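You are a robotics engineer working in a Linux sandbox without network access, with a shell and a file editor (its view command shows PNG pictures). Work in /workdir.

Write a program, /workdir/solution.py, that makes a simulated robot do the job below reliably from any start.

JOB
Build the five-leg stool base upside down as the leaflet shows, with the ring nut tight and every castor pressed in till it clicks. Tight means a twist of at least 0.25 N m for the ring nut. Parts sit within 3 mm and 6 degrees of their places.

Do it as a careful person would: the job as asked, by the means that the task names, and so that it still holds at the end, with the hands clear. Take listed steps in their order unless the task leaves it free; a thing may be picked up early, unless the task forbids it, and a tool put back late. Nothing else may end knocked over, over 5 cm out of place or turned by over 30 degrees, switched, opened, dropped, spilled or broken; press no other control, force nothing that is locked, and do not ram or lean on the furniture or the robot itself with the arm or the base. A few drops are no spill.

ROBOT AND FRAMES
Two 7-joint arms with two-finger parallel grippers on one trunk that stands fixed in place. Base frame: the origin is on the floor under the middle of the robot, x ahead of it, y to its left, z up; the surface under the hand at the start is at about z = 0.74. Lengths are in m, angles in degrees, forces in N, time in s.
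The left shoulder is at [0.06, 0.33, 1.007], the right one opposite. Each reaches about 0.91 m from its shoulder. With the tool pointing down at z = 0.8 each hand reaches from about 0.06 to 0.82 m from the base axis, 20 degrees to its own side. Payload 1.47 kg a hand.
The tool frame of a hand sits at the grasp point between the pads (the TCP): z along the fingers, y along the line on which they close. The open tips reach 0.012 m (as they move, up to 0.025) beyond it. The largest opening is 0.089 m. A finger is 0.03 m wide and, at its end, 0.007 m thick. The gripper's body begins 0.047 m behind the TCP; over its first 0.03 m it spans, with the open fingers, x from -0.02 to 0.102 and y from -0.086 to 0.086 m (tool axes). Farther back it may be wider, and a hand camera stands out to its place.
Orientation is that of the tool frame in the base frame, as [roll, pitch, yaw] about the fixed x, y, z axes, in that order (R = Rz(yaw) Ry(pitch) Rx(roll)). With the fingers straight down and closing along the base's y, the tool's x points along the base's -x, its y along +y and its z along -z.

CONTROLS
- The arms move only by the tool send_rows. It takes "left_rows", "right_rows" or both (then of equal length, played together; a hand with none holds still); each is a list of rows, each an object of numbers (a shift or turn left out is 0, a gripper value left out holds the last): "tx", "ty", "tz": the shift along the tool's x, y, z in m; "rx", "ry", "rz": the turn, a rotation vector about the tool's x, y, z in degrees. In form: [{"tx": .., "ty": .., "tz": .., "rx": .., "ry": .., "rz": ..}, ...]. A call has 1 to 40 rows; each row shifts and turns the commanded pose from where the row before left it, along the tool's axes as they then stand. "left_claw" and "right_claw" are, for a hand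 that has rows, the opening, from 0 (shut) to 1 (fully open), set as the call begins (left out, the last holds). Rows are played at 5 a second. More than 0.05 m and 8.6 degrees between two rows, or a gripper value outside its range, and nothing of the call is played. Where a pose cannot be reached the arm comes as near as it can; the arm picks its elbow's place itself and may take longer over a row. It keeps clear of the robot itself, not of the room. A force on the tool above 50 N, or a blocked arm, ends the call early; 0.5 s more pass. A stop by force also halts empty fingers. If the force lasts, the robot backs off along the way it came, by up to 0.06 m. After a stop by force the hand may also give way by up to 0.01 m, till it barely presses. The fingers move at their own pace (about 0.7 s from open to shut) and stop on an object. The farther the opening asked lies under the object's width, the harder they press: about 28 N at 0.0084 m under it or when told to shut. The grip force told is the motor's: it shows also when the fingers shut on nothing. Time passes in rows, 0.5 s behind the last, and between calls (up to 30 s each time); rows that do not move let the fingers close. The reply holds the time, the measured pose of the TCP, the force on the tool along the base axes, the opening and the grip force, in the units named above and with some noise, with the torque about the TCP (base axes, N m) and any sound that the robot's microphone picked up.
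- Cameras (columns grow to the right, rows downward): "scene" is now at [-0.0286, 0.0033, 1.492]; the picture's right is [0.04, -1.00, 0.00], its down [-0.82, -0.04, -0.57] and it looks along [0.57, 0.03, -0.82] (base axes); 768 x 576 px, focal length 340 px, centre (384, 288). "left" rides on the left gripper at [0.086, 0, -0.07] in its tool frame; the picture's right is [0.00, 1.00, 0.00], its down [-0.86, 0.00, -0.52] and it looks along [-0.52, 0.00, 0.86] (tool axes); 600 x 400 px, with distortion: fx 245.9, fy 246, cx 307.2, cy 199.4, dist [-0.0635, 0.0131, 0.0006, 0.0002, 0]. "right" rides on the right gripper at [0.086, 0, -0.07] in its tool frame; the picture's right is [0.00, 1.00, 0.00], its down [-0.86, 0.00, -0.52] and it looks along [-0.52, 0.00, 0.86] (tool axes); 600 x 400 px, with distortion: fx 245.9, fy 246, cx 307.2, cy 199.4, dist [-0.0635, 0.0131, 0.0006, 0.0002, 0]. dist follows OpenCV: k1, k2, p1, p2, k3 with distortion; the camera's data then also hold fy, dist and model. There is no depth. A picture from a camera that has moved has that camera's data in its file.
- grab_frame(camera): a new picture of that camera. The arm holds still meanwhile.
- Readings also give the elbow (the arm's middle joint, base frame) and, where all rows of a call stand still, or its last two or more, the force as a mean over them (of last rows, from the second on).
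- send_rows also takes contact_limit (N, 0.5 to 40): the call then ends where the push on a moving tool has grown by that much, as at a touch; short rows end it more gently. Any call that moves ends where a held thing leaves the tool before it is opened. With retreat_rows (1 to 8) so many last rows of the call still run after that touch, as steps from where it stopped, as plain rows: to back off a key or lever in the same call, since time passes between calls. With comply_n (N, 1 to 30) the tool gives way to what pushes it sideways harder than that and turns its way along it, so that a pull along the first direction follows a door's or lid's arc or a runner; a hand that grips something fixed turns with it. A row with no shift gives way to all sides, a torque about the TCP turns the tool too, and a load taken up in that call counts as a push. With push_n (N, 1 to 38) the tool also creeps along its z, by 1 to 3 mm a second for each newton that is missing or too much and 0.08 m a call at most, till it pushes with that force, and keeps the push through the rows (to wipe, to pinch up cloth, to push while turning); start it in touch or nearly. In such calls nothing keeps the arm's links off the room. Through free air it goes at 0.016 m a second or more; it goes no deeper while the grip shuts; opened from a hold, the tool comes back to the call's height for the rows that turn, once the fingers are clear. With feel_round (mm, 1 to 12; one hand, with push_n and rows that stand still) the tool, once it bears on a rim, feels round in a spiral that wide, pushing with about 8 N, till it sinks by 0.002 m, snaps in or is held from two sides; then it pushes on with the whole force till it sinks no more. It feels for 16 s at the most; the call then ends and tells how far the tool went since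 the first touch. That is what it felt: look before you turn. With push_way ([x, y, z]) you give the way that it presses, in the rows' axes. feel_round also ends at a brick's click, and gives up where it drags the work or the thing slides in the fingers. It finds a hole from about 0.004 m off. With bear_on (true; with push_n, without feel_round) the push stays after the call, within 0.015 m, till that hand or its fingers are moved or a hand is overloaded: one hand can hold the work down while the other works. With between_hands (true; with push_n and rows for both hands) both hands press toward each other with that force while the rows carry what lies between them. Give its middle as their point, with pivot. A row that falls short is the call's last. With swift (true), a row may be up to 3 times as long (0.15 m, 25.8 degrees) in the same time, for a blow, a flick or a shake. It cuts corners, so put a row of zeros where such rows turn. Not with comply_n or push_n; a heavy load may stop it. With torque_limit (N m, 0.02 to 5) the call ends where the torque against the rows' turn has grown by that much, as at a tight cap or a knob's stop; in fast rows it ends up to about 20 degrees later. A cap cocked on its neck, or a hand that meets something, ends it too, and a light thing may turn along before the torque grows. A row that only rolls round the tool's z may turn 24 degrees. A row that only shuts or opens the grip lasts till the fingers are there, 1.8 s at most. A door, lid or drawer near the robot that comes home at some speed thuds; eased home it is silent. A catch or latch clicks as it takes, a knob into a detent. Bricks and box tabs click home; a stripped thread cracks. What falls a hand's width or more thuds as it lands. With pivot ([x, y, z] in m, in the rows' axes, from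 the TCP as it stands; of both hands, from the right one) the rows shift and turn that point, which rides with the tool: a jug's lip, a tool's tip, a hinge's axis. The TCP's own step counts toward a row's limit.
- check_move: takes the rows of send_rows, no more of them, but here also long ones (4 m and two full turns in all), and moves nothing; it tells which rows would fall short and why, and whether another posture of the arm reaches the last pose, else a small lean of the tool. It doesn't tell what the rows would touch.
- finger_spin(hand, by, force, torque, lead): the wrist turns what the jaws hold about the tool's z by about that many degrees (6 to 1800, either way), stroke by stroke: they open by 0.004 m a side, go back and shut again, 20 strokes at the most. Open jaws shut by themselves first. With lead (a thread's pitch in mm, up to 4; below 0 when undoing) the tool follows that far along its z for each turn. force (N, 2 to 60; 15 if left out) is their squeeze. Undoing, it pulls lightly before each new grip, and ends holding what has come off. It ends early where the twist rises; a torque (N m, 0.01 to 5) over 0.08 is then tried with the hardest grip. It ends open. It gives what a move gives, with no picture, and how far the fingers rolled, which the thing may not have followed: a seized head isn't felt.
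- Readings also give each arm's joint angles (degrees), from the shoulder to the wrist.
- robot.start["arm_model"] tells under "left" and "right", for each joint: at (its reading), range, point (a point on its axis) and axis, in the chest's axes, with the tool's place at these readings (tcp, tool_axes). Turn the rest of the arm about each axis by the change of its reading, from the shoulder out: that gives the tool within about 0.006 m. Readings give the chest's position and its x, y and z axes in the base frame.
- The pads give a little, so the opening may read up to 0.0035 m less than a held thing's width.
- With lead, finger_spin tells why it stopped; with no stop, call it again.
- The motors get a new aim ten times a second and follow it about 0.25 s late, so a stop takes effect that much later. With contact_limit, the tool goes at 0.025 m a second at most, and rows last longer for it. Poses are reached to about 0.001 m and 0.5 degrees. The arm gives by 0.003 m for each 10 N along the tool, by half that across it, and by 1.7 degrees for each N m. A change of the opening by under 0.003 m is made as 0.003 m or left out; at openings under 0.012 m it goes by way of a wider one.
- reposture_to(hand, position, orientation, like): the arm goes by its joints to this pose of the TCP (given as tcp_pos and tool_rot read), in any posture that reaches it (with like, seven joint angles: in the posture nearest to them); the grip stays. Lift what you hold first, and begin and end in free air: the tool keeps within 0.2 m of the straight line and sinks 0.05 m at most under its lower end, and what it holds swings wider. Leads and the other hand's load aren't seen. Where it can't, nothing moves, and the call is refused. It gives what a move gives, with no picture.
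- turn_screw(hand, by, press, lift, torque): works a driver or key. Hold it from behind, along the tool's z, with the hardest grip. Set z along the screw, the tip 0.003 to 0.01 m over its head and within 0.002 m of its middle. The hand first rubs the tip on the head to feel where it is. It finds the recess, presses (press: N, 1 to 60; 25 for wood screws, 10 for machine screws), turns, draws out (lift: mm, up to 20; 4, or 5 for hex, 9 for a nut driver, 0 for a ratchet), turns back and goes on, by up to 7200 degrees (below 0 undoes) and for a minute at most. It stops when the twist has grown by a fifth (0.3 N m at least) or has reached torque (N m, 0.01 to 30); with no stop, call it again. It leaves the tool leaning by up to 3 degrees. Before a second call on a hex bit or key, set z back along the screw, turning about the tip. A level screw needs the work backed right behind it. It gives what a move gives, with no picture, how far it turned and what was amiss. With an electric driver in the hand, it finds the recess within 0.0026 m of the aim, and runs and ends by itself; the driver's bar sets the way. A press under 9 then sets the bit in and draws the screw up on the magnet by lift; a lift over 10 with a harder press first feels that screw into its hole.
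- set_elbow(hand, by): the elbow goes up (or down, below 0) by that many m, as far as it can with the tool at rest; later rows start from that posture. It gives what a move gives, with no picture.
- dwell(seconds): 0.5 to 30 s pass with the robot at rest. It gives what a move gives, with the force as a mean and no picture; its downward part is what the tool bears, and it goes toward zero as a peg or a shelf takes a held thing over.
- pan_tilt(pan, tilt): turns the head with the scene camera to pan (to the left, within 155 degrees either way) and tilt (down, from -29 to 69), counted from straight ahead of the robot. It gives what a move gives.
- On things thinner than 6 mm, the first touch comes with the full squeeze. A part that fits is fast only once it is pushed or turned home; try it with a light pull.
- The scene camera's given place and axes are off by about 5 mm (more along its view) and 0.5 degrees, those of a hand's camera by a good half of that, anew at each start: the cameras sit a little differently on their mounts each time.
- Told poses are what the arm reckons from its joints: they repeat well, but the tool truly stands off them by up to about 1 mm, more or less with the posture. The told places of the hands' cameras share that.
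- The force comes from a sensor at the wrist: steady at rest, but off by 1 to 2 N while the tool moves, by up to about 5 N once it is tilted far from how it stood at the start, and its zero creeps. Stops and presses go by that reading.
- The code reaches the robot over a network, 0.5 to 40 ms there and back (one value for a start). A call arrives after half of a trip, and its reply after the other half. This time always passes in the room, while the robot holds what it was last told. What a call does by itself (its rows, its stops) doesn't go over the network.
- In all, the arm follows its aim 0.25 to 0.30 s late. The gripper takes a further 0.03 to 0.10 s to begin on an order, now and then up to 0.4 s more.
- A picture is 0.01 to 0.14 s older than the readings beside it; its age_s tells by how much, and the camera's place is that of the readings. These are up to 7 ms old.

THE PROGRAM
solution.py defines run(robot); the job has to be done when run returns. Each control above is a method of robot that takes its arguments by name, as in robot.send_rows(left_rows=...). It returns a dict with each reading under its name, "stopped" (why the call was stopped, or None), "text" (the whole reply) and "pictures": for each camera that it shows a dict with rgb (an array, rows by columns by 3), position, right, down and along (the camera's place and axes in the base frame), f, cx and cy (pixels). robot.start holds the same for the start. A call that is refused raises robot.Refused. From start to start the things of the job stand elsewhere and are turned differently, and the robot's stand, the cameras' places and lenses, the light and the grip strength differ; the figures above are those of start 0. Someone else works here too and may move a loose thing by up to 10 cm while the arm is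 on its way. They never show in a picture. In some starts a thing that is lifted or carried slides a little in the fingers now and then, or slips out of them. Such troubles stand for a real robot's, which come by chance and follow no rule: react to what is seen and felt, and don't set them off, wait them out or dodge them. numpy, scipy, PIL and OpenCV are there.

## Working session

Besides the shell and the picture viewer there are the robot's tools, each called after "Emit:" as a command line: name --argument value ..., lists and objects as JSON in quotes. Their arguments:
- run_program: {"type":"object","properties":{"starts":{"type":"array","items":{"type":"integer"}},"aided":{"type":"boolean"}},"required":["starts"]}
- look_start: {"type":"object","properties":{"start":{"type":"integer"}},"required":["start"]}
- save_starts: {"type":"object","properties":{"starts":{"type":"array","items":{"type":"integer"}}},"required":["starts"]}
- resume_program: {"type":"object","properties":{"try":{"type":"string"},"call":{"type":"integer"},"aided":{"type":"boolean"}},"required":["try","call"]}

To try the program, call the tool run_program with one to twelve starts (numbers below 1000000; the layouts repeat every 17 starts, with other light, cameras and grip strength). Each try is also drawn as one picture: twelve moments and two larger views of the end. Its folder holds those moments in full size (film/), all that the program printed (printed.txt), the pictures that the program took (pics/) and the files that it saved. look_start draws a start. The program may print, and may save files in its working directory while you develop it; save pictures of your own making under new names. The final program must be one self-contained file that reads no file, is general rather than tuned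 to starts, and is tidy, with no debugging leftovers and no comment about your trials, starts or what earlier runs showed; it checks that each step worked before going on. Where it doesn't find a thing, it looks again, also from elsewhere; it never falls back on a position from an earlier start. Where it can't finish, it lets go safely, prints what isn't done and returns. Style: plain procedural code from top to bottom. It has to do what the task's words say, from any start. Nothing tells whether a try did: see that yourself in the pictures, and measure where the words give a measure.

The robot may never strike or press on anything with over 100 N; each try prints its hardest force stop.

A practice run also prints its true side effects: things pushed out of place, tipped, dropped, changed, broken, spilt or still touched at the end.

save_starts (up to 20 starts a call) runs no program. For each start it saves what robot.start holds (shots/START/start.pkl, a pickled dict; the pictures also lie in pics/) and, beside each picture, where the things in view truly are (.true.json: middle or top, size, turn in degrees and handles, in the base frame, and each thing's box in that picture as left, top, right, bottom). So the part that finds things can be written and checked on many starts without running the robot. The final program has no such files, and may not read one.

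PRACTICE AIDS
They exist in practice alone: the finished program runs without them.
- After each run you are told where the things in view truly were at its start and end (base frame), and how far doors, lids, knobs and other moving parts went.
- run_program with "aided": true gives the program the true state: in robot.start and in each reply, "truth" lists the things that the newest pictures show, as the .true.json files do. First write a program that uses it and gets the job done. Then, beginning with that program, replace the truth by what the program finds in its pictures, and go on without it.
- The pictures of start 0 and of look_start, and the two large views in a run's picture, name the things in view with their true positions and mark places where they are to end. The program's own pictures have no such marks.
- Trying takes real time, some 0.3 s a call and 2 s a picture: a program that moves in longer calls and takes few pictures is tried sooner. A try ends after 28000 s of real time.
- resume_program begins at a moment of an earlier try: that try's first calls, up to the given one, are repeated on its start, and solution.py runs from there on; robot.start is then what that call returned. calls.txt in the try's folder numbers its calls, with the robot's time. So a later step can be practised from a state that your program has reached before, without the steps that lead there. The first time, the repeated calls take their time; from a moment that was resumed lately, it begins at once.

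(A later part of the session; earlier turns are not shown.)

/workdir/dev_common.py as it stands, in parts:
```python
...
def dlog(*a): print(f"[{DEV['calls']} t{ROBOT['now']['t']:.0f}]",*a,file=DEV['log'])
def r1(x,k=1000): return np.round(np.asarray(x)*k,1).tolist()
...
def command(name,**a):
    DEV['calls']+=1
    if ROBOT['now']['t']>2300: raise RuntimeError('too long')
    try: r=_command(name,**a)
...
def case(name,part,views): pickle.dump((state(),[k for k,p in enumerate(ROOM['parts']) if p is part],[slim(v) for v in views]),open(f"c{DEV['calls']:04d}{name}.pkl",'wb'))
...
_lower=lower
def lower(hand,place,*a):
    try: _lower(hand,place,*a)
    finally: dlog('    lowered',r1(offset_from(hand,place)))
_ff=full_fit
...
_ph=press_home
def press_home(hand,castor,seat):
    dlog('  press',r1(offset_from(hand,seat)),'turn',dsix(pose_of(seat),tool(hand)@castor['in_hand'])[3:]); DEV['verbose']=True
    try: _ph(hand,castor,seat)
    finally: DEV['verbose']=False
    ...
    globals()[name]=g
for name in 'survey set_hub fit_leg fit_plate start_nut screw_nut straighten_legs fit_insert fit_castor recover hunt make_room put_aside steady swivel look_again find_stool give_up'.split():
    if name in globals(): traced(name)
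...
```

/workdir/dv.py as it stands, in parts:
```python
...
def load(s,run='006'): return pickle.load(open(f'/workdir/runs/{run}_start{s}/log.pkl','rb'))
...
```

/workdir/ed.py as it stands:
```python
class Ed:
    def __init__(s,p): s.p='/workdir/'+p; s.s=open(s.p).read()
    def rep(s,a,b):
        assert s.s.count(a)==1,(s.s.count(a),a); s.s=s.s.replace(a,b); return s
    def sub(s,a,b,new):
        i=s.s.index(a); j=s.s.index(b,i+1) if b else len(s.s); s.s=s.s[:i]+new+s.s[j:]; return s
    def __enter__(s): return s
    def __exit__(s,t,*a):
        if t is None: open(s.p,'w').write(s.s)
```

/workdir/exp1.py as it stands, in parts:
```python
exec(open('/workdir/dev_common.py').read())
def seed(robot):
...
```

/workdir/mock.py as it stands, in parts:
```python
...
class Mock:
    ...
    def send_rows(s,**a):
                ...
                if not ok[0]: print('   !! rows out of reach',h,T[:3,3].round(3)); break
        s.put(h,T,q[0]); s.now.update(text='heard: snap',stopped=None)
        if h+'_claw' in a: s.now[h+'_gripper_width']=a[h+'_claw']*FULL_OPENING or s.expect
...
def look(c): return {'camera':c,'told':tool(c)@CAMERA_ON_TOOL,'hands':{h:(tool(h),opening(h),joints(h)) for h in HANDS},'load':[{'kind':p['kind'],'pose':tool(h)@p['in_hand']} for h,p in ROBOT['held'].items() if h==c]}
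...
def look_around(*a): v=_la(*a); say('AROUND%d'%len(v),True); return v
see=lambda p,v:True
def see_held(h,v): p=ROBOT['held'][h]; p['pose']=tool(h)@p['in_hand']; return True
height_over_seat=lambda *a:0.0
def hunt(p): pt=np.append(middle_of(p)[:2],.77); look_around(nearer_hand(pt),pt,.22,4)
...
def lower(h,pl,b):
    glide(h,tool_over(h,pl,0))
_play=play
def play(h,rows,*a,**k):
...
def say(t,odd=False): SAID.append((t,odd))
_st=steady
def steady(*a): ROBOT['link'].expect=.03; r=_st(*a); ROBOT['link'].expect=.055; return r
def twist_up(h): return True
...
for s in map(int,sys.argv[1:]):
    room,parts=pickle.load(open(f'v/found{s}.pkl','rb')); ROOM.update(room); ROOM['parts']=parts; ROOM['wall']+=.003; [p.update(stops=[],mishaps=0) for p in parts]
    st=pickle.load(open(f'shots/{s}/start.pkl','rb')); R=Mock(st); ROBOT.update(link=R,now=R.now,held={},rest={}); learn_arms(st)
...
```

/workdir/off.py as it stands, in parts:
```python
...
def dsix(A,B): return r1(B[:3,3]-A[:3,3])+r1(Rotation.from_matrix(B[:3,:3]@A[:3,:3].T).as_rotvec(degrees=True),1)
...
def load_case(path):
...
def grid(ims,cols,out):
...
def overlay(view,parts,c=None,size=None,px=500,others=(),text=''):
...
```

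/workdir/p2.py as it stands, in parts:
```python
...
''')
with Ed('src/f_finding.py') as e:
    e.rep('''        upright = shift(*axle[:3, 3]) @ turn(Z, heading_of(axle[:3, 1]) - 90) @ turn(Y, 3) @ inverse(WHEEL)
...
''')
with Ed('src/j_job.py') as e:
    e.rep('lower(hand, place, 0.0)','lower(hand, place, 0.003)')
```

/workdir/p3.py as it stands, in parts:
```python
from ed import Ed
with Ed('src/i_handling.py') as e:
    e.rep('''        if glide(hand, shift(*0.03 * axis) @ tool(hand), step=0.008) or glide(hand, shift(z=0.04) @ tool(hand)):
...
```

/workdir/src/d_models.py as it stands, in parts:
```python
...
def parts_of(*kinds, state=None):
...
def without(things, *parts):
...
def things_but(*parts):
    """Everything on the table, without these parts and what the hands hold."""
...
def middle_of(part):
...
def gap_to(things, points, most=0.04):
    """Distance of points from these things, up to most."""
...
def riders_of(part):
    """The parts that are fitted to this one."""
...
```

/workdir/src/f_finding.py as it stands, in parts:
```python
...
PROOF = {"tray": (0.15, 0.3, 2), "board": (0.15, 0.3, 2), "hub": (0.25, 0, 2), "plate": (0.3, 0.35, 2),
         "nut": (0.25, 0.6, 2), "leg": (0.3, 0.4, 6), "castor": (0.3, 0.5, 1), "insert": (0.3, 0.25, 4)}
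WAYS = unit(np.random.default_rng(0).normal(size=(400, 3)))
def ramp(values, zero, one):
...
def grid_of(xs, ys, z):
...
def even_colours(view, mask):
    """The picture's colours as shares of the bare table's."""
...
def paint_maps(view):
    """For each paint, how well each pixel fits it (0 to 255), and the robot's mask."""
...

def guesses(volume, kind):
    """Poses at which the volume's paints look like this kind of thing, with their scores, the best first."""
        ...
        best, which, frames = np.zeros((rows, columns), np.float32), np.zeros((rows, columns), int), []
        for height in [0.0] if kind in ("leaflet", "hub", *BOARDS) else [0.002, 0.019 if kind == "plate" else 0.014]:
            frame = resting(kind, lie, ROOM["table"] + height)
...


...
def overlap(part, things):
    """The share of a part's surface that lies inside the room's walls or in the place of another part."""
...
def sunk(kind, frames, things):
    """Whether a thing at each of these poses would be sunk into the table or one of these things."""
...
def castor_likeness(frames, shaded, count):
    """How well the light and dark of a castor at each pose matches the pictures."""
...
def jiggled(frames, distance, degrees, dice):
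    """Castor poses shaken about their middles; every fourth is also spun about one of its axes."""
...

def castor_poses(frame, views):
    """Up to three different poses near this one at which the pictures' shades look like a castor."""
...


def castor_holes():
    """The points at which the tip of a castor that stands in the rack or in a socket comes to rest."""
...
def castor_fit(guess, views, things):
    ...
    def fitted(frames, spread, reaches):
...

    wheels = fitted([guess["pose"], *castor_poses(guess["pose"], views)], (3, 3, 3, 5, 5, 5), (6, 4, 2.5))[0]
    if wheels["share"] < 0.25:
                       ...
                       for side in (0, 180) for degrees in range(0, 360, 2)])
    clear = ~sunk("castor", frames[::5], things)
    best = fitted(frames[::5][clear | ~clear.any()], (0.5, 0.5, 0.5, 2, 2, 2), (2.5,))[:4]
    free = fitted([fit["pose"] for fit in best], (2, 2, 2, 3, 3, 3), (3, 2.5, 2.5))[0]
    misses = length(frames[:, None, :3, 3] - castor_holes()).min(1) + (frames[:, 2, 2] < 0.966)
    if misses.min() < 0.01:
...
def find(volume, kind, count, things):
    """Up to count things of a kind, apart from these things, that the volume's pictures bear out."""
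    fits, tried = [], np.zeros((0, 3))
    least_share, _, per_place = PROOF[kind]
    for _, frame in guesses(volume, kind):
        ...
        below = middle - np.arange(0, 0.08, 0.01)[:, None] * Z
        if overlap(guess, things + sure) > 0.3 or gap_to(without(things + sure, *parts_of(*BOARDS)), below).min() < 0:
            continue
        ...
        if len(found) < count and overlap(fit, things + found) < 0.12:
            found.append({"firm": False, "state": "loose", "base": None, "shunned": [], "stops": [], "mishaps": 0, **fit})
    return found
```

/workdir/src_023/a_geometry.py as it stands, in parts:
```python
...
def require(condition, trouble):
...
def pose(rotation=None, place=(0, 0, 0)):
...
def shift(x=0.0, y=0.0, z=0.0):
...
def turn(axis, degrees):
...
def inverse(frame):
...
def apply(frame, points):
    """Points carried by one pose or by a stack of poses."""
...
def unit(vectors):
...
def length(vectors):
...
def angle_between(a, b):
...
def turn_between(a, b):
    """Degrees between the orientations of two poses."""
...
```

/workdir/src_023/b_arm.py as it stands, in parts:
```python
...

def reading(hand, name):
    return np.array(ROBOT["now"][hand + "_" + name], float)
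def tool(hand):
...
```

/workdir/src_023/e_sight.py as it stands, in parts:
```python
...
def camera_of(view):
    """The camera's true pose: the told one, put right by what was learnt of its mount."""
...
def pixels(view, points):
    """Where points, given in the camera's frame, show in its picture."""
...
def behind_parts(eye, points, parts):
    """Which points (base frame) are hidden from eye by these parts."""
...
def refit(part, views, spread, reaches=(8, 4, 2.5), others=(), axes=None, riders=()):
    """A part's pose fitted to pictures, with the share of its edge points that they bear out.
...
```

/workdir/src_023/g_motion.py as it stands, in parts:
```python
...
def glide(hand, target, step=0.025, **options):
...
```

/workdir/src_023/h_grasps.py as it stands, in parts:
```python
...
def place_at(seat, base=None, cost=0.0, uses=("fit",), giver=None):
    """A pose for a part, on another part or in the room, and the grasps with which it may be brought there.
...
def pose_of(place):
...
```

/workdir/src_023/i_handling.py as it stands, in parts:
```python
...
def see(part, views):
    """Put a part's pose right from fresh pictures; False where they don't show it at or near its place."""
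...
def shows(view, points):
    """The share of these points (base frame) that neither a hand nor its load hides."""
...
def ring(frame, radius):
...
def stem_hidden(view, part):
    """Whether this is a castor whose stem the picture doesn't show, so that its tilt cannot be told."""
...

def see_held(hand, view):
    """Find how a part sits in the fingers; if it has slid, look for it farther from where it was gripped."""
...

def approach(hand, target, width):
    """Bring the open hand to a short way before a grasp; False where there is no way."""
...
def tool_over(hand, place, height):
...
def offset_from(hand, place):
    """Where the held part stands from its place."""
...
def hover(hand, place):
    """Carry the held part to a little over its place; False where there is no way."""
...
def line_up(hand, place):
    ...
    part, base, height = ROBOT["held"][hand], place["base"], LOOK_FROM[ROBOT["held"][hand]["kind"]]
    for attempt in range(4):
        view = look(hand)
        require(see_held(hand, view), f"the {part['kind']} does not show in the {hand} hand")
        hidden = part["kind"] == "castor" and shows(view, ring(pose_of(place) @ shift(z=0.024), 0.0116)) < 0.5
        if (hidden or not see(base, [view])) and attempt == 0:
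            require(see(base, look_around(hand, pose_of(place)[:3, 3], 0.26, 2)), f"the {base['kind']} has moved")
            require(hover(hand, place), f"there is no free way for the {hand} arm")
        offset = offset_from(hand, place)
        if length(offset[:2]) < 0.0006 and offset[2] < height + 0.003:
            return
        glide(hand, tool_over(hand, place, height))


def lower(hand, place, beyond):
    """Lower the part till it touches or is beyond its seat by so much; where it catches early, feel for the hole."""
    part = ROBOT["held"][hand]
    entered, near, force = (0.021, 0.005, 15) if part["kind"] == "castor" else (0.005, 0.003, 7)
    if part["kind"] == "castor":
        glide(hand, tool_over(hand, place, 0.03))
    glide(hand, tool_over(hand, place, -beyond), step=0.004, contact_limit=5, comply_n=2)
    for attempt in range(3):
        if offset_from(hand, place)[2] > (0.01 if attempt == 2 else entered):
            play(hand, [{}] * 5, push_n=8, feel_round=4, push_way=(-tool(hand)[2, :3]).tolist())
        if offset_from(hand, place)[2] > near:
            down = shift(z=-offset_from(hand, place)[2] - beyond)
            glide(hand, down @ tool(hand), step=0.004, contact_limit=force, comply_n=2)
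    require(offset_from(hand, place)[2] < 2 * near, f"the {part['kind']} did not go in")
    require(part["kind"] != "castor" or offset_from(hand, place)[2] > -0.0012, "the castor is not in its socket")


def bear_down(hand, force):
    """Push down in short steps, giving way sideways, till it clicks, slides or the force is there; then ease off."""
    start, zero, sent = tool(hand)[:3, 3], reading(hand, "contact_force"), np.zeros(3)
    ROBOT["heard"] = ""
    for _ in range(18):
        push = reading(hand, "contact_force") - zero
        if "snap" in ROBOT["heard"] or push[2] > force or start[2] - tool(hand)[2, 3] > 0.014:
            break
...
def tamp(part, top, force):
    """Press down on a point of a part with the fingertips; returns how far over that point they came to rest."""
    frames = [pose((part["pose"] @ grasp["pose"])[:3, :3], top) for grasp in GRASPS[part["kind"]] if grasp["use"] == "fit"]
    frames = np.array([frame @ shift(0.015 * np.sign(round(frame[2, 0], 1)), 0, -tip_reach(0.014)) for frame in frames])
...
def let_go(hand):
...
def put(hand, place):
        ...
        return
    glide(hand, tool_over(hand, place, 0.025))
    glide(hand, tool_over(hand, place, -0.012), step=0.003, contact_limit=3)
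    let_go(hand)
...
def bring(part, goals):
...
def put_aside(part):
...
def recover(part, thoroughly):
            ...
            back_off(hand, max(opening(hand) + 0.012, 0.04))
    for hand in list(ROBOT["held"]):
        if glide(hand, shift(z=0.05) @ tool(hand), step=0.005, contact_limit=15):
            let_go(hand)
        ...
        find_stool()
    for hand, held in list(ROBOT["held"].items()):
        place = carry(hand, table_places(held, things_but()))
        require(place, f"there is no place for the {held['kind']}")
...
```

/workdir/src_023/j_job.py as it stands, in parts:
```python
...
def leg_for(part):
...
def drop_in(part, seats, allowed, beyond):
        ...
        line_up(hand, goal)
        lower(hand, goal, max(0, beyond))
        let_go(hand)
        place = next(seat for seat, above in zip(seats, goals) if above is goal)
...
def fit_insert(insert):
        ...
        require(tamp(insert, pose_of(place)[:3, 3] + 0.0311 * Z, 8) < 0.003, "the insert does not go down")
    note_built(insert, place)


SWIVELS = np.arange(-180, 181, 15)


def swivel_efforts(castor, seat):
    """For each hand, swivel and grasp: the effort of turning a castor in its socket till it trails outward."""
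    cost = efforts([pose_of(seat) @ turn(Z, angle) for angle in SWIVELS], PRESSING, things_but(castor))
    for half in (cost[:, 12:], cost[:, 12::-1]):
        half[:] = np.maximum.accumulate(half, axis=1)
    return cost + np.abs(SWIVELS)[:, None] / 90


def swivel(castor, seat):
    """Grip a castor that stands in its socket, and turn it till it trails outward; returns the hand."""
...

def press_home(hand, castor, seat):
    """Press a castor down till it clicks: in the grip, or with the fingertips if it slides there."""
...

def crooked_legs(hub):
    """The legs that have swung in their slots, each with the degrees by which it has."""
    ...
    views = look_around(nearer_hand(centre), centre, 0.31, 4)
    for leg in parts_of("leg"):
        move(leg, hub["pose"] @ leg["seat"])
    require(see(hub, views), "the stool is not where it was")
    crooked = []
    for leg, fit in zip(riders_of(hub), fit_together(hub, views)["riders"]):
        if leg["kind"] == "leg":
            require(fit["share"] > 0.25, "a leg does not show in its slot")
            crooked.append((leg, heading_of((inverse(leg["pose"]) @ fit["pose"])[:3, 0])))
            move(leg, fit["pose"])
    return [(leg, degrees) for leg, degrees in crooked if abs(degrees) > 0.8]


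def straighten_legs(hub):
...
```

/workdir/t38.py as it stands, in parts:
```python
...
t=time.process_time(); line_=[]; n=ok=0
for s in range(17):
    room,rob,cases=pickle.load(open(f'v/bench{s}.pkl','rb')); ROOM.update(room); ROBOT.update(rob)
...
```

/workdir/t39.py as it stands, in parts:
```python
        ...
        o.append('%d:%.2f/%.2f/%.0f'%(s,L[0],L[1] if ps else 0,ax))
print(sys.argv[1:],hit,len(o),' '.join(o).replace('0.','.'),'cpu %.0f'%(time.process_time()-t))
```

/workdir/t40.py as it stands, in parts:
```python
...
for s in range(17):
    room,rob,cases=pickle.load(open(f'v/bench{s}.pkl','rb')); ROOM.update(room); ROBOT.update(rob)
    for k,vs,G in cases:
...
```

View /tmp/m.png

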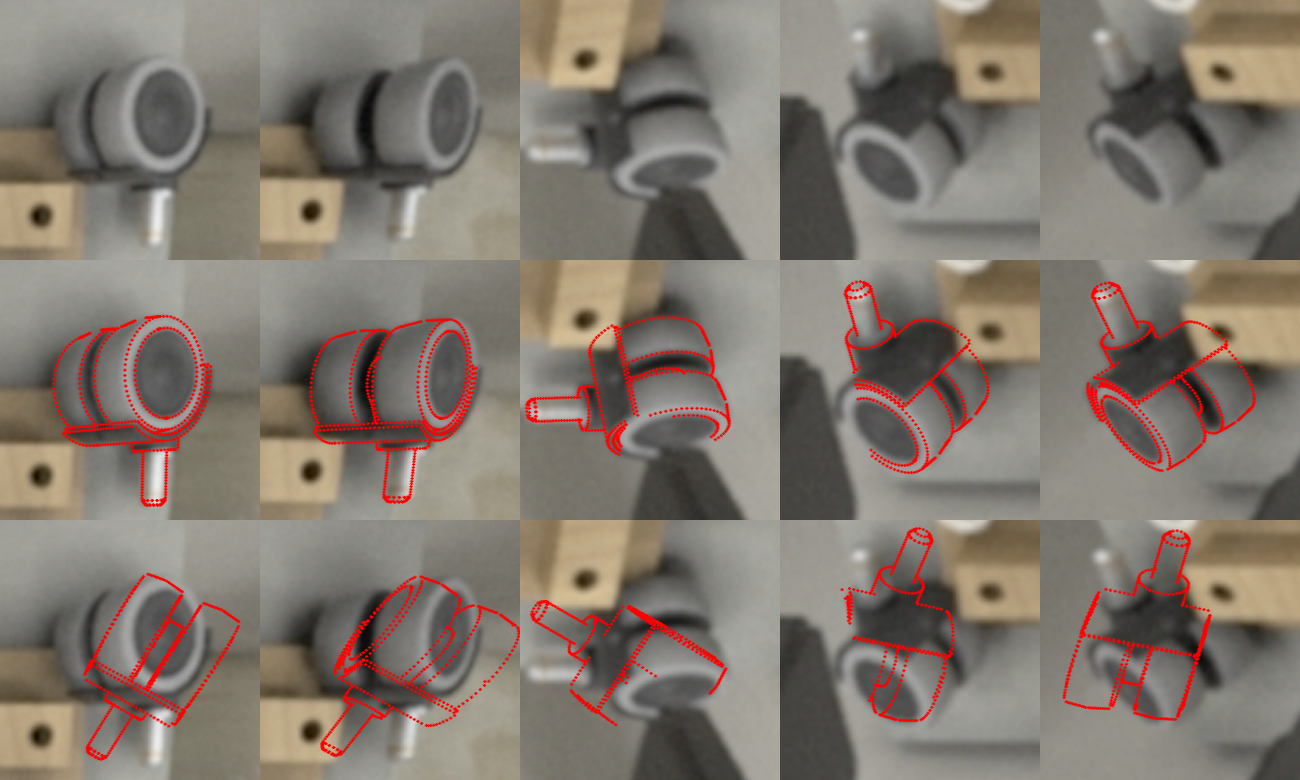

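```bash
cd /workdir && export OMP_NUM_THREADS=1 && python - <<'E'
from ed import Ed
with Ed('src/f_finding.py') as e:
    e.sub('''def castor_poses(''','''def castor_holes''','''def varied(frames, scores, count):
    """The indices of the best castor poses, with no more than an eighth of them for one direction of the axle."""
    order = np.argsort(-scores)
    groups = np.abs(frames[order, :3, 1] @ WAYS[:24].T).argmax(1)
    ranks = np.cumsum(groups[:, None] == np.arange(24), 0)[np.arange(len(order)), groups]
    return order[ranks <= count / 8][:count]


def castor_poses(frame, views):
    """A few different poses near this one at which the pictures' shades look like a castor."""
    shaded, dice = [], np.random.default_rng(0)
    for view in views:
        mask = paint_maps(view)[1]
        red, green, blue = np.moveaxis(even_colours(view, mask), -1, 0)
        shaded.append((view, np.stack([np.log(green), ramp(blue / red, 0.72, 0.86), 1 - mask], -1).astype(np.float32)))
    frames = np.vstack([[frame] * 50, jiggled(np.array([frame] * 4000), 0.008, 150, dice)])
    scores = castor_likeness(frames, shaded, 100)
    for keep, tries, step in ((400, 8, 5), (240, 8, 4), (120, 12, 3), (64, 16, 2.5), (32, 16, 2), (16, 24, 1.5)):
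        best = frames[varied(frames, scores, keep)]
        frames = jiggled(np.repeat(best, tries, 0), step / 1000, 2.6 * step, dice)
        frames[::tries] = best
        scores = castor_likeness(frames, shaded, 100 if keep > 200 else 300).reshape(-1, tries)
        frames, scores = frames[tries * np.arange(len(best)) + scores.argmax(1)], scores.max(1)
    return [frames[k] for k in varied(frames, scores, 8) if scores[k] > 0.42]


''')
E
cat > t41.py <<'E'
# does the wheel stage of castor_fit find the axle?
import sys
exec(open('off.py').read())
o=[]; t=time.process_time(); hit=n=0
for s in range(int(sys.argv[1]),17,2):
    room,rob,cases=pickle.load(open(f'v/bench{s}.pkl','rb')); ROOM.update(room); ROBOT.update(rob)
    for k,vs,G in cases:
        p=ROOM['parts'][k]; x=''
        for g in G[:2]:
            fits=[refit({'kind':'castor','pose':T},vs,(3,3,3,5,5,5),(6,4,2.5),things_but(p)) for T in [g,*castor_poses(g,vs)]]
            good=[min(a:=angle_between(f['pose'][:3,1],p['pose'][:3,1]),180-a)<8 and length((f['pose']@WHEEL-p['pose']@WHEEL)[:3,3])<.004 for f in fits]
            b=int(np.argmax([f['proof'] for f in fits])); n+=1; hit+=good[b]; x+=' %d%s%.2f'%(sum(good),'+' if good[b] else '-',fits[b]['share'])
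        o.append(f'{s}:'+x)
print(hit,n,' | '.join(o).replace('0.','.'),'cpu %.0f'%(time.process_time()-t))
E
timeout 560 python t41.py 0 & timeout 560 python t41.py 1; wait
```

```text
28 28 1: 6+.55 4+.50 | 3: 4+.48 3+.41 | 3: 2+.44 2+.40 | 5: 2+.40 3+.40 | 5: 2+.49 2+.44 | 7: 2+.39 2+.39 | 7: 1+.43 3+.43 | 9: 2+.50 3+.51 | 9: 4+.49 2+.47 | 11: 3+.48 3+.44 | 11: 1+.32 1+.40 | 13: 5+.53 3+.46 | 13: 5+.52 2+.52 | 15: 3+.49 2+.49 cpu 105
44 48 0: 4+.38 0-.36 | 2: 3+.49 5+.49 | 2: 7+.48 5+.47 | 2: 1+.40 2+.40 | 4: 4+.48 4+.45 | 4: 2+.45 1+.45 | 4: 0-.32 3+.41 | 6: 5+.49 4+.47 | 8: 5+.51 3+.51 | 8: 3+.50 3+.44 | 8: 5+.52 5+.49 | 8: 6+.51 3+.50 | 8: 0-.21 0-.25 | 10: 5+.54 3+.54 | 10: 2+.46 3+.41 | 12: 5+.56 4+.56 | 12: 3+.52 1+.52 | 12: 6+.54 4+.53 | 12: 3+.47 4+.47 | 14: 2+.41 3+.41 | 14: 3+.44 4+.41 | 16: 3+.47 1+.43 | 16: 6+.49 5+.49 | 16: 1+.43 2+.42 cpu 177
```

```bash
cd /workdir && export OMP_NUM_THREADS=1 && cat > /tmp/v.py <<'E'
exec(open('off.py').read())
room,rob,cases=pickle.load(open(f'v/bench8.pkl','rb')); ROOM.update(room); ROBOT.update(rob); k,vs,G=cases[4]; p=ROOM['parts'][k]
for g in G:
  print([(int(turn_between(T,p['pose'])),int(min(a:=angle_between(T[:3,1],p['pose'][:3,1]),180-a)),int(1000*length((T@WHEEL-p['pose']@WHEEL)[:3,3]))) for T in castor_poses(g,vs)])
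q={'kind':'castor','pose':castor_poses(G[0],vs)[0]}
grid([overlay(v,x,middle_of(p),.12,260) for x in ([],[p],[q]) for v in vs],5,'/tmp/m.png')
E
python /tmp/v.py
```

```text
[(134, 58, 31), (60, 60, 12), (57, 56, 13), (128, 62, 31), (84, 47, 17), (142, 42, 25), (67, 66, 12), (153, 86, 44)]
[(51, 47, 18), (79, 39, 21), (61, 59, 11), (57, 56, 15), (168, 69, 28), (151, 56, 31), (115, 85, 11), (131, 55, 26)]
[(129, 66, 34), (142, 43, 30), (68, 56, 12), (157, 75, 31), (153, 77, 38), (164, 60, 30), (171, 79, 31), (170, 86, 34)]
```

View /tmp/m.png

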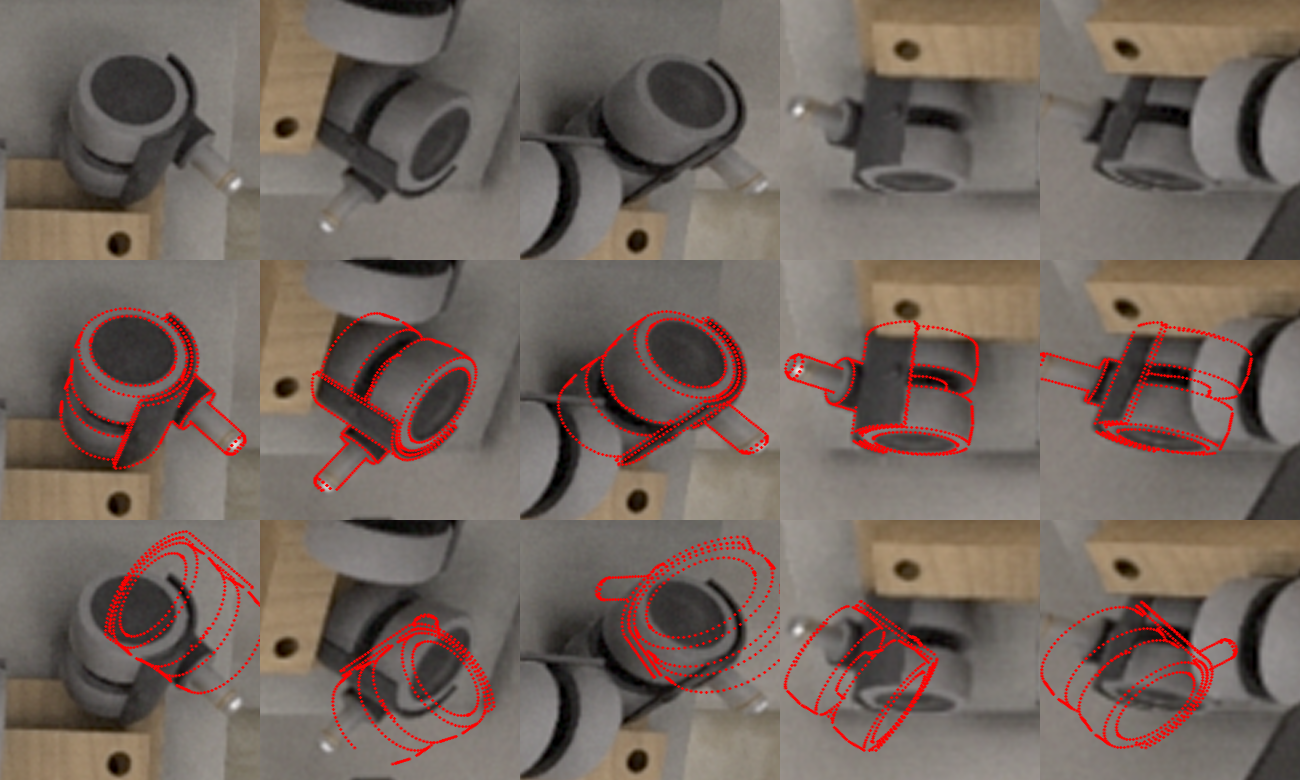

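```bash
cd /workdir && export OMP_NUM_THREADS=1 && cp src/f_finding.py /tmp/f_keep.py && python - <<'E'
from ed import Ed
with Ed('src/f_finding.py') as e:
    e.sub('''def castor_poses(''','''    frames = np.vstack([[frame] * 50''','''def shades(view, point, things):
    """For each pixel: its brightness, how grey it is, and whether it has a free view of what lies near the point."""
    camera, mask = camera_of(view), paint_maps(view)[1].copy()
    red, green, blue = np.moveaxis(even_colours(view, mask), -1, 0)
    steps = np.arange(-0.06, 0.06, 0.003)
    patch = point + grid_of(steps, steps, 0).reshape(-1, 3) @ camera[:3, :3].T + 0.015 * unit(camera[:3, 3] - point)
    for spot in pixels(view, apply(inverse(camera), patch[behind_parts(camera[:3, 3], patch, things)])):
        cv2.circle(mask, np.rint(spot).astype(int), 2, 1, -1)
    return np.stack([np.log(green), ramp(blue / red, 0.72, 0.86), 1 - mask], -1).astype(np.float32)


def castor_poses(guess, views, things):
    """A few different poses near the guess at which the pictures' shades look like a castor."""
    shaded, dice = [(view, shades(view, middle_of(guess), things)) for view in views], np.random.default_rng(0)
''')
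    e.rep('''np.vstack([[frame] * 50, jiggled(np.array([frame] * 4000), 0.008, 150, dice)])''','''np.vstack([[guess["pose"]] * 50, jiggled(np.array([guess["pose"]] * 4000), 0.008, 150, dice)])''')
    e.rep('''castor_poses(guess["pose"], views)''','''castor_poses(guess, views, things)''')
E
sed -i "s/castor_poses(g,vs)/castor_poses({'kind':'castor','pose':g},vs,things_but(p))/" t41.py
timeout 560 python t41.py 0 & timeout 560 python t41.py 1; wait
```

```text
27 28 1: 6+.55 4+.50 | 3: 4+.49 4+.41 | 3: 4+.44 2+.43 | 5: 2+.40 3+.40 | 5: 3+.49 1+.43 | 7: 1+.39 1+.39 | 7: 0-.34 2+.43 | 9: 3+.44 3+.50 | 9: 5+.49 2+.47 | 11: 3+.48 5+.44 | 11: 2+.45 1+.39 | 13: 5+.53 4+.47 | 13: 5+.52 3+.52 | 15: 4+.50 3+.49 cpu 106
46 48 0: 5+.39 2+.36 | 2: 3+.49 4+.49 | 2: 7+.47 3+.47 | 2: 1+.39 3+.40 | 4: 6+.48 4+.45 | 4: 2+.45 1+.45 | 4: 2+.41 3+.41 | 6: 3+.50 3+.47 | 8: 5+.51 3+.50 | 8: 4+.50 3+.44 | 8: 5+.52 3+.49 | 8: 7+.51 2+.49 | 8: 0-.18 0-.25 | 10: 2+.54 4+.50 | 10: 2+.46 2+.40 | 12: 4+.57 6+.57 | 12: 4+.52 2+.52 | 12: 6+.54 5+.54 | 12: 3+.47 4+.45 | 14: 1+.41 1+.41 | 14: 4+.41 4+.44 | 16: 4+.47 1+.43 | 16: 6+.49 3+.47 | 16: 2+.44 1+.44 cpu 179
```

```bash
cd /workdir && export OMP_NUM_THREADS=1 && cp /tmp/f_keep.py src/f_finding.py && python - <<'E'
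from ed import Ed
with Ed('src/f_finding.py') as e:
    e.sub('''    clear = ~sunk("castor", frames[::5], things)''','''    misses = length(''','''    starts = []
    for side in frames[::6].reshape(2, -1, 4, 4):
        clear = ~sunk("castor", side, things)
        starts += [fit["pose"] for fit in fitted(side[clear | ~clear.any()], (1, 1, 1, 2, 2, 2), (3,))[:3]]
    free = fitted(starts, (2, 2, 2, 3, 3, 3), (3, 2.5, 2.5))[0]
''')
    e.rep('"castor": (0.3, 0.5, 1)','"castor": (0.3, 0.5, 2)')
E
sed -i 's/for s in range(17):/for s in range(int(os.environ["K"]),17,2):/; s/^import sys/import sys,os/' t38.py
(K=0 python t38.py src > /tmp/a.txt 2>&1 &) ; K=1 timeout 570 python t38.py src; cat /tmp/a.txt
```

```text
['src'] 28 28  cpu 299
```

```bash
cd /workdir && export OMP_NUM_THREADS=1 && cat > t42.py <<'E'
# in-hand castor estimators against where the tool ended after lowering
exec(open('off.py').read())
cases=[c for c in pickle.load(open('v/heldcases.pkl','rb')) if c['kind']=='castor' and c['use']!='fetch' and 'low[' in c['end']]
res=[]
for c in cases:
    n=c['looks'][-1]; part,views=load_case(f"{c['run']}/c{n:04d}held.pkl"); v={**views[0],'load':[]}; h=v['camera']; frame=tool(h); G=part['gripped']
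    l=[l for l in open(c['run']+'/dev.txt') if l.startswith(f'[{n} ') and ' held ' in l][0]; old=np.array(eval(re.findall(r'\[[^\[\]]*\]',l)[-1]))
    low=np.array(eval(re.search(r'low(\[.*?\])',c['end'])[1]))/1000
    hole=(frame@G)[:3,3]+frame[:3,:3]@old[:3]/1000-low*[1,1,0]
    blind=stem_hidden(v,{'kind':'castor','pose':frame@G})
    def fitted(T,sp=(1.2,1,1.5,1,2,1)): return refit({'kind':'castor','pose':frame@T},[v],sp,CLOSE_UP,axes=frame[:3,:3])
    fits=[fitted(G),fitted(G,(1.2,1,1.5,.5,.4,.5)),fitted(G,(2,1,2,2,4,2))]+[fitted(shift(x,0,z)@G@WHEEL@turn(Y,p)@inverse(WHEEL)) for x in (-.003,0,.003) for z in (-.003,0,.003) for p in (-6,0,6)]
    res.append((c,blind,low,frame@G,hole,[(f['pose'],f['share']) for f in fits]))
pickle.dump(res,open('v/t42.pkl','wb'))
E
timeout 570 python t42.py; cat /tmp/a.txt; cat > t43.py <<'E'
exec(open('off.py').read())
res=pickle.load(open('v/t42.pkl','rb'))
for name,sel in (('face',lambda r:not r[1] and r[0]['w']<50),('tread',lambda r:not r[1] and r[0]['w']>50),('blind',lambda r:r[1])):
    E=[]
    for c,blind,low,G,hole,fits in filter(sel,res):
        if fits[0][1]<.33: continue
        e=lambda p:1000*length((p-hole)[:2]); S=np.array([s for _,s in fits[3:]]); P=np.array([T[:3,3] for T,_ in fits[3:]])
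        w=np.exp((S-S.max())/.015)
        E.append([1000*length(low[:2]),e(G[:3,3])]+[e(T[:3,3]) for T,_ in fits[:3]]+[e(P[S.argmax()]),e(w@P/w.sum())])
    E=np.array(E); print(name,len(E),'old,nominal,single,tight,loose,best,soft\n  median',np.median(E,0).round(1),'p90',np.percentile(E,90,0).round(1),'max',E.max(0).round(1))
E
python t43.py
```

```text
['src'] 45 48 4-+ 8-- cpu 479
face 54 old,nominal,single,tight,loose,best,soft
  median [0.8 1.3 0.8 0.8 0.8 0.9 0.8] p90 [2.4 4.4 2.1 4.2 2.5 2.7 2. ] max [ 4.8 10.3  4.5 10.3  4.5  5.7  3.8]
tread 15 old,nominal,single,tight,loose,best,soft
  median [0.6 1.6 0.6 0.6 0.6 0.6 0.6] p90 [1.4 2.7 1.4 1.4 1.4 1.4 1.4] max [ 6.4  5.6  5.8  5.1 10.   7.2  7.2]
blind 29 old,nominal,single,tight,loose,best,soft
  median [0.9 1.4 1.7 1.4 3.4 3.7 2.4] p90 [4.6 4.2 4.6 5.1 6.  5.9 5. ] max [5.9 5.6 5.6 6.2 6.7 6.9 6.1]
```

```bash
cd /workdir && export OMP_NUM_THREADS=1 && python - <<'E'
from ed import Ed
with Ed('src/b_arm.py') as e:
    e.rep('''def reading(hand, name):''','''def clicked():
    """Whether a castor was heard to snap in, and not to pop out again."""
    return ROBOT["heard"].rfind("snap") > ROBOT["heard"].rfind("pop")


def reading(hand, name):''')
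with Ed('src/i_handling.py') as e:
    e.sub('''def see_held(hand, view):''','''def approach(''','''def slid_poses(part):
    """Poses in the hand to which a part may have slid from where it was gripped, the nearest first."""
    gripped, pitches = part["gripped"], [turn(Y, degrees) for degrees in (0, -10, 10, -20, 20, -30, 30)]
    if part["grasp"]["use"] == "fetch":
        return [turn(X, roll) @ turn(Z, yaw) @ pitch @ gripped
                for roll in (0, -20, 20) for yaw in (0, -20, 20) for pitch in pitches]
    aside, out, axle = (4, 5, gripped @ WHEEL) if part["kind"] == "castor" else (1, 2, np.eye(4))
    slides = sorted((0.004 * np.array([x, 0, z]) for x in range(-aside, aside + 1) for z in range(-1, out + 1)), key=length)
    return [shift(*slide) @ axle @ pitch @ inverse(axle) @ gripped for slide in slides for pitch in pitches]


def see_held(hand, view):
    """Find how a part sits in the fingers, also after a slide; returns the share of its edges that bear that out."""
    part, frame = ROBOT["held"][hand], tool(hand)
    kind, loosely = part["kind"], part["grasp"]["use"] == "fetch"
    blind = not loosely and stem_hidden(view, {"kind": kind, "pose": frame @ part["gripped"]})
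    spread = (2, 2, 2, 6, 6, 6) if loosely else (1.2, 1, 1.5, 0.5, 0.4, 0.5) if blind else (1.2, 1, 1.5, 1, 2, 1)

    def fitted(in_hand):
        guess = {"kind": kind, "pose": frame @ in_hand}
        return refit(guess, [{**view, "load": []}], spread, CLOSE_UP, axes=frame[:3, :3])

    fit = slid = fitted(part["gripped"])
    for start in slid_poses(part) if fit["share"] < 0.42 and not blind else []:
        trial = fitted(start)
        if trial["share"] > slid["share"] and (loosely or not stem_hidden(view, trial)):
            slid = trial
        if slid["share"] > 0.53:
            break
    if slid["share"] > fit["share"] + 0.05:
        fit, part["gripped"] = slid, inverse(frame) @ slid["pose"]
    if fit["share"] > 0.2:
        part["in_hand"] = inverse(frame) @ fit["pose"]
    part["pose"] = frame @ part["in_hand"]
    return fit["share"] + 0.04 * blind


''')
    e.sub('''    for attempt in range(4):
        view = look(hand)''','''def bear_down''','''    for attempt in range(4):
        view = look(hand)
        share = see_held(hand, view)
        require(share > 0.2, f"the {part['kind']} does not show in the {hand} hand")
        hidden = part["kind"] == "castor" and shows(view, ring(pose_of(place) @ shift(z=0.024), 0.0116)) < 0.5
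        if (hidden or not see(base, [view])) and attempt == 0:
            require(see(base, look_around(hand, pose_of(place)[:3, 3], 0.26, 2)), f"the {base['kind']} has moved")
            require(hover(hand, place), f"there is no free way for the {hand} arm")
        offset = offset_from(hand, place)
        if length(offset[:2]) < 0.0006 and offset[2] < height + 0.003:
            break
        glide(hand, tool_over(hand, place, height))
    require(part["kind"] != "castor" or share > 0.39 - 0.01 * part["mishaps"], "the castor has slid in the fingers")


def lower(hand, place, beyond):
    """Lower the part till it touches or is beyond its seat by so much; returns how high over its seat it is.

    Where it catches early, the hand feels for the hole.
    """
    part, ROBOT["heard"] = ROBOT["held"][hand], ""
    entered, near, force = (0.021, 0.005, 12) if part["kind"] == "castor" else (0.005, 0.003, 7)
    if part["kind"] == "castor":
        glide(hand, tool_over(hand, place, 0.035))
    glide(hand, tool_over(hand, place, -beyond), step=0.004, contact_limit=5, comply_n=2)
    for attempt in range(3):
        if not clicked() and offset_from(hand, place)[2] > (0.01 if attempt == 2 else entered):
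            play(hand, [{}] * 5, push_n=8, feel_round=4, push_way=(-tool(hand)[2, :3]).tolist())
        if not clicked() and offset_from(hand, place)[2] > near:
            down = shift(z=-offset_from(hand, place)[2] - beyond)
            glide(hand, down @ tool(hand), step=0.004, contact_limit=force, comply_n=2)
    return offset_from(hand, place)[2]


''')
    e.rep('''    ROBOT["heard"] = ""
    for _ in range(18):''','''    for _ in range(18):''')
    e.rep('''if "snap" in ROBOT["heard"] or push''','''if clicked() or push''')
    e.rep('''    frames = [pose((part["pose"] @ grasp["pose"])[:3, :3], top)''','''    ROBOT["heard"] = ""
    frames = [pose((part["pose"] @ grasp["pose"])[:3, :3], top)''')
    e.rep('''tool_over(hand, place, 0.025))
    glide(hand, tool_over(hand, place, -0.012)''','''tool_over(hand, place, 0.035 if part["kind"] == "castor" else 0.025))
    glide(hand, tool_over(hand, place, -0.012)''')
    e.rep('''    for hand in list(ROBOT["held"]):
        if glide(hand, shift(z=0.05) @ tool(hand), step=0.005, contact_limit=15):''','''    for hand, held in list(ROBOT["held"].items()):
        if glide(hand, shift(z=0.05) @ tool(hand), step=0.004, contact_limit=15 if held is hub else 7):''')
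with Ed('src/j_job.py') as e:
    e.rep('''        lower(hand, goal, max(0, beyond))
''','''        require(lower(hand, goal, max(0, beyond)) < 0.006, f"the {part['kind']} did not go in")
''')
    e.rep('''    note_built(insert, place)

''','''    note_built(insert, place)


def check_inserts(castor):
    """An insert can come out with a castor that did not go in: see that it is in its socket, or fit it anew."""
    for insert in parts_of("insert"):
        if insert["doubted"]:
            if length(middle_of(castor) - middle_of(insert)) < 0.07:
                put_aside(castor)
            insert.update(state="loose", base=None)
            hunt(insert)
            persist(fit_insert, insert)
            insert["doubted"] = False

''')
    e.sub('''def press_home(''','''def crooked_legs''','''def press_home(hand, castor, seat, stands):
    """Press a castor down till it clicks: in the grip or, if it stands by itself, also with the fingertips."""
    bear_down(hand, 27)
    require(clicked() or stands, "the castor did not click")
    let_go(hand)
    castor["pose"] = pose_of(seat)
    if not clicked():
        tamp(castor, (pose_of(seat) @ WHEEL)[:3, 3] + 0.025 * Z, 36)
    require(clicked(), "the castor did not click")


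def fit_castor(castor):
    """Stand a castor in its socket, turn it to trail outward if it doesn't, and press it till it clicks."""
    if not castor["firm"] and not castor["stops"]:
        hunt(castor)
    leg = leg_for(castor)
    seat = place_at(CASTOR_SEAT, leg)
    goals = [seat] + [place_at(CASTOR_SEAT @ turn(Z, angle), leg, STOP_COST + cost, ("fit", "carry"))
                      for angle, cost in zip(SWIVELS, swivel_efforts(castor, seat).min((0, 2))) if np.isfinite(cost)]
    stands, ROBOT["heard"] = bool(seat_under(castor, goals[1:], 0.01)), ""
    if not stands:
        check_inserts(castor)
        hand, place = bring(castor, goals)
        line_up(hand, place)
        riders_of(leg)[0]["doubted"] = True
        height = lower(hand, place, 0.003)
        require(clicked() or -0.0012 < height < 0.018, "the castor is not in its socket")
        stands = not clicked() and (place is not seat or height > 0.01)
        if stands:
            let_go(hand)
    if stands:
        hand = swivel(castor, seat)
    press_home(hand, castor, seat, stands or castor["mishaps"] > 2)
    riders_of(leg)[0]["doubted"] = False
    note_built(castor, seat)


''')
with Ed('src/f_finding.py') as e:
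    e.rep('''        for height in [0.0] if kind in ("leaflet", "hub", *BOARDS) else [0.002, 0.019 if kind == "plate" else 0.014]:''','''        for height in heights_for(kind):''')
    e.rep('''def guesses(volume, kind):''','''def heights_for(kind):
    """How high a thing may lie: on the table, on a board or, once the stool has legs, on one of them."""
    if kind in ("leaflet", "hub", *BOARDS):
        return [0.0]
    on_legs = [0.027, 0.04] if parts_of("leg", state="built") else []
    return [0.002, 0.019 if kind == "plate" else 0.014] + on_legs


def guesses(volume, kind):''')
    e.rep('''        if overlap(guess, things + sure) > 0.3 or gap_to(without(things + sure, *parts_of(*BOARDS)), below).min() < 0:''','''        if overlap(guess, things + sure) > 0.3 or gap_to(without(things + sure, *bearers), below).min() < 0:''')
    e.rep('''    fits, tried = [], np.zeros((0, 3))
''','''    fits, tried, bearers = [], np.zeros((0, 3)), parts_of(*BOARDS) + parts_of("hub", "leg", "plate", state="built")
''')
    e.rep('''            found.append({"firm": False, "state": "loose", "base": None, "shunned": [], "stops": [], "mishaps": 0, **fit})''','''            found.append({"state": "loose", "base": None, "firm": False, "doubted": False,
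                          "shunned": [], "stops": [], "mishaps": 0, **fit})''')
with Ed('dev_common.py') as e:
    e.rep("['t']>2300","['t']>3600")
    e.rep("    try: _lower(hand,place,*a)\n    finally: dlog('    lowered',r1(offset_from(hand,place)))","""    try: return _lower(hand,place,*a)
    finally:
        dlog('    lowered',r1(offset_from(hand,place)))
        if ROBOT['held'][hand]['kind']=='castor': case('low',ROBOT['held'][hand],[look(hand)])""")
    e.rep("def press_home(hand,castor,seat):","def press_home(hand,castor,seat,*a):").rep("_ph(hand,castor,seat)","_ph(hand,castor,seat,*a)")
    e.rep("fit_insert fit_castor recover","fit_insert fit_castor recover")
with Ed('mock.py') as e:
    e.rep("p['in_hand']; return True","p['in_hand']; return .5").rep("    glide(h,tool_over(h,pl,0))\n","    glide(h,tool_over(h,pl,0)); ROBOT['heard']=''; return 0.0\n").rep("p.update(stops=[],mishaps=0)","p.update(stops=[],mishaps=0,doubted=False)")
    e.rep("text='heard: snap',stopped=None","text='heard: snap' if getattr(s,'pressing',0) else '',stopped=None")
    e.rep("_st=steady\n","def bear_down(h,f): ROBOT['heard']='snap'\n_st=steady\n")
E
grep -n '"state"\]\|state=' src/*.py | cut -c1-150; grep -h -o "heard: [a-z ,]*" runs/02[23]_*/dev.txt | sort | uniq -c
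```

```text
src/d_models.py:61:def parts_of(*kinds, state=None):
src/d_models.py:62:    return [part for part in ROOM["parts"] if part["kind"] in kinds and state in (None, part["state"])]
src/d_models.py:66:    return parts_of("leg", "plate", "nut", "insert", "castor", state="loose")
src/d_models.py:112:    return [thing for thing in ROOM["parts"] if thing["state"] == "built" and thing["base"] is part]
src/f_finding.py:142:    on_legs = [0.027, 0.04] if parts_of("leg", state="built") else []
src/f_finding.py:281:    return np.vstack([np.zeros(3), *holes, *[(leg["pose"] @ CASTOR_SEAT)[:3, 3] for leg in parts_of("leg", state="built")]])
src/f_finding.py:339:    fits, tried, bearers = [], np.zeros((0, 3)), parts_of(*BOARDS) + parts_of("hub", "leg", "plate", state="built")
src/i_handling.py:14:        spread = (3, 3, 0.05, 0.02, 0.02, 1 if part["state"] == "built" else 3)
src/i_handling.py:302:    before, legs = hub["pose"], parts_of("leg", state="built")
src/i_handling.py:340:        if thing["state"] == "loose":
src/j_job.py:120:    if not parts_of(kind, state="loose"):
src/j_job.py:123:    loose, ghosts = parts_of(kind, state="loose"), [{"kind": "leg", "pose": pose_of(slot)} for slot in free_slots()]
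src/j_job.py:181:    part.update(pose=pose_of(place), base=place["base"], seat=place["seat"], state="built", firm=True)
src/j_job.py:303:            insert.update(state="loose", base=None)
      1 heard: pop
      1 heard: pop, thud
     94 heard: snap
      2 heard: snap 
      2 heard: thud
      1 heard: thud 
      1 heard: thud, thud, thud
```

```bash
cd /workdir && export OMP_NUM_THREADS=1 && python - <<'E'
from ed import Ed
with Ed('src/i_handling.py') as e:
    e.rep('''    return fit["share"] + 0.04 * blind''','''    return fit["share"]''')
    e.rep('''    require(part["kind"] != "castor" or share > 0.39 - 0.01 * part["mishaps"], "the castor has slid in the fingers")''','''    if part["kind"] == "castor":
        least = (0.35 if stem_hidden(view, part) else 0.39) - 0.01 * part["mishaps"]
        require(share > least, "the castor has slid in the fingers")''')
with Ed('src/j_job.py') as e:
    e.sub('''    for insert in parts_of("insert"):
        if insert["doubted"]''','''SWIVELS = ''','''    for leg in parts_of("leg"):
        for insert in riders_of(leg) if leg["doubted"] else []:
            insert.update(state="loose", base=None)
        leg["doubted"] = False
    for insert in parts_of("insert", state="loose"):
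        if length(middle_of(castor) - middle_of(insert)) < 0.07:
            put_aside(castor)
        hunt(insert)
        persist(fit_insert, insert)


''')
    e.rep('riders_of(leg)[0]["doubted"] = True','leg["doubted"] = True').rep('riders_of(leg)[0]["doubted"] = False','leg["doubted"] = False')
E
cat > t44.py <<'E'
exec(open('off.py').read())
ims=[]
for run,n in (('90',1043),('99',1083),('99',1169),('99',1178),('90',930),('99',942),('99',691),('99',1108)):
    part,views=load_case(f"runs/023_start{run}/c{n:04d}held.pkl"); v=views[0]; G=part['gripped']; t=time.process_time()
    s=see_held(v['camera'],v); print(run,n,'%.2f'%s,dsix(G@WHEEL,part['in_hand']@WHEEL),'cpu %.0f'%(time.process_time()-t)); v['load']=[]
    ims.append(overlay(v,[part],(part['pose']@shift(0.012,0,0.045))[:3,3],0.13,400,text=f'{run} {n} {s:.2f}'))
grid(ims,4,'/tmp/m.png')
E
python t44.py
```

```text
90 1043 0.57 [-15.5, 0.7, 19.1, 7.2, -1.4, -7.4] cpu 5
99 1083 0.41 [-18.8, 0.4, 9.1, 0.7, 3.6, 1.1] cpu 25
99 1169 0.39 [-22.7, 1.2, 23.6, 1.9, 6.4, 1.1] cpu 24
99 1178 0.41 [-21.0, 0.7, 15.9, 1.3, 18.3, -0.2] cpu 24
90 930 0.50 [0.4, -0.3, 5.9, 0.2, 4.3, 0.1] cpu 21
99 942 0.38 [-1.6, -0.4, -0.9, -0.7, 0.8, -0.3] cpu 24
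99 691 0.20 [0.0, 0.0, 0.0, 0.0, 0.0, 0.0] cpu 0
99 1108 0.45 [-16.9, 0.6, -1.0, -0.7, 7.7, -2.0] cpu 25
```

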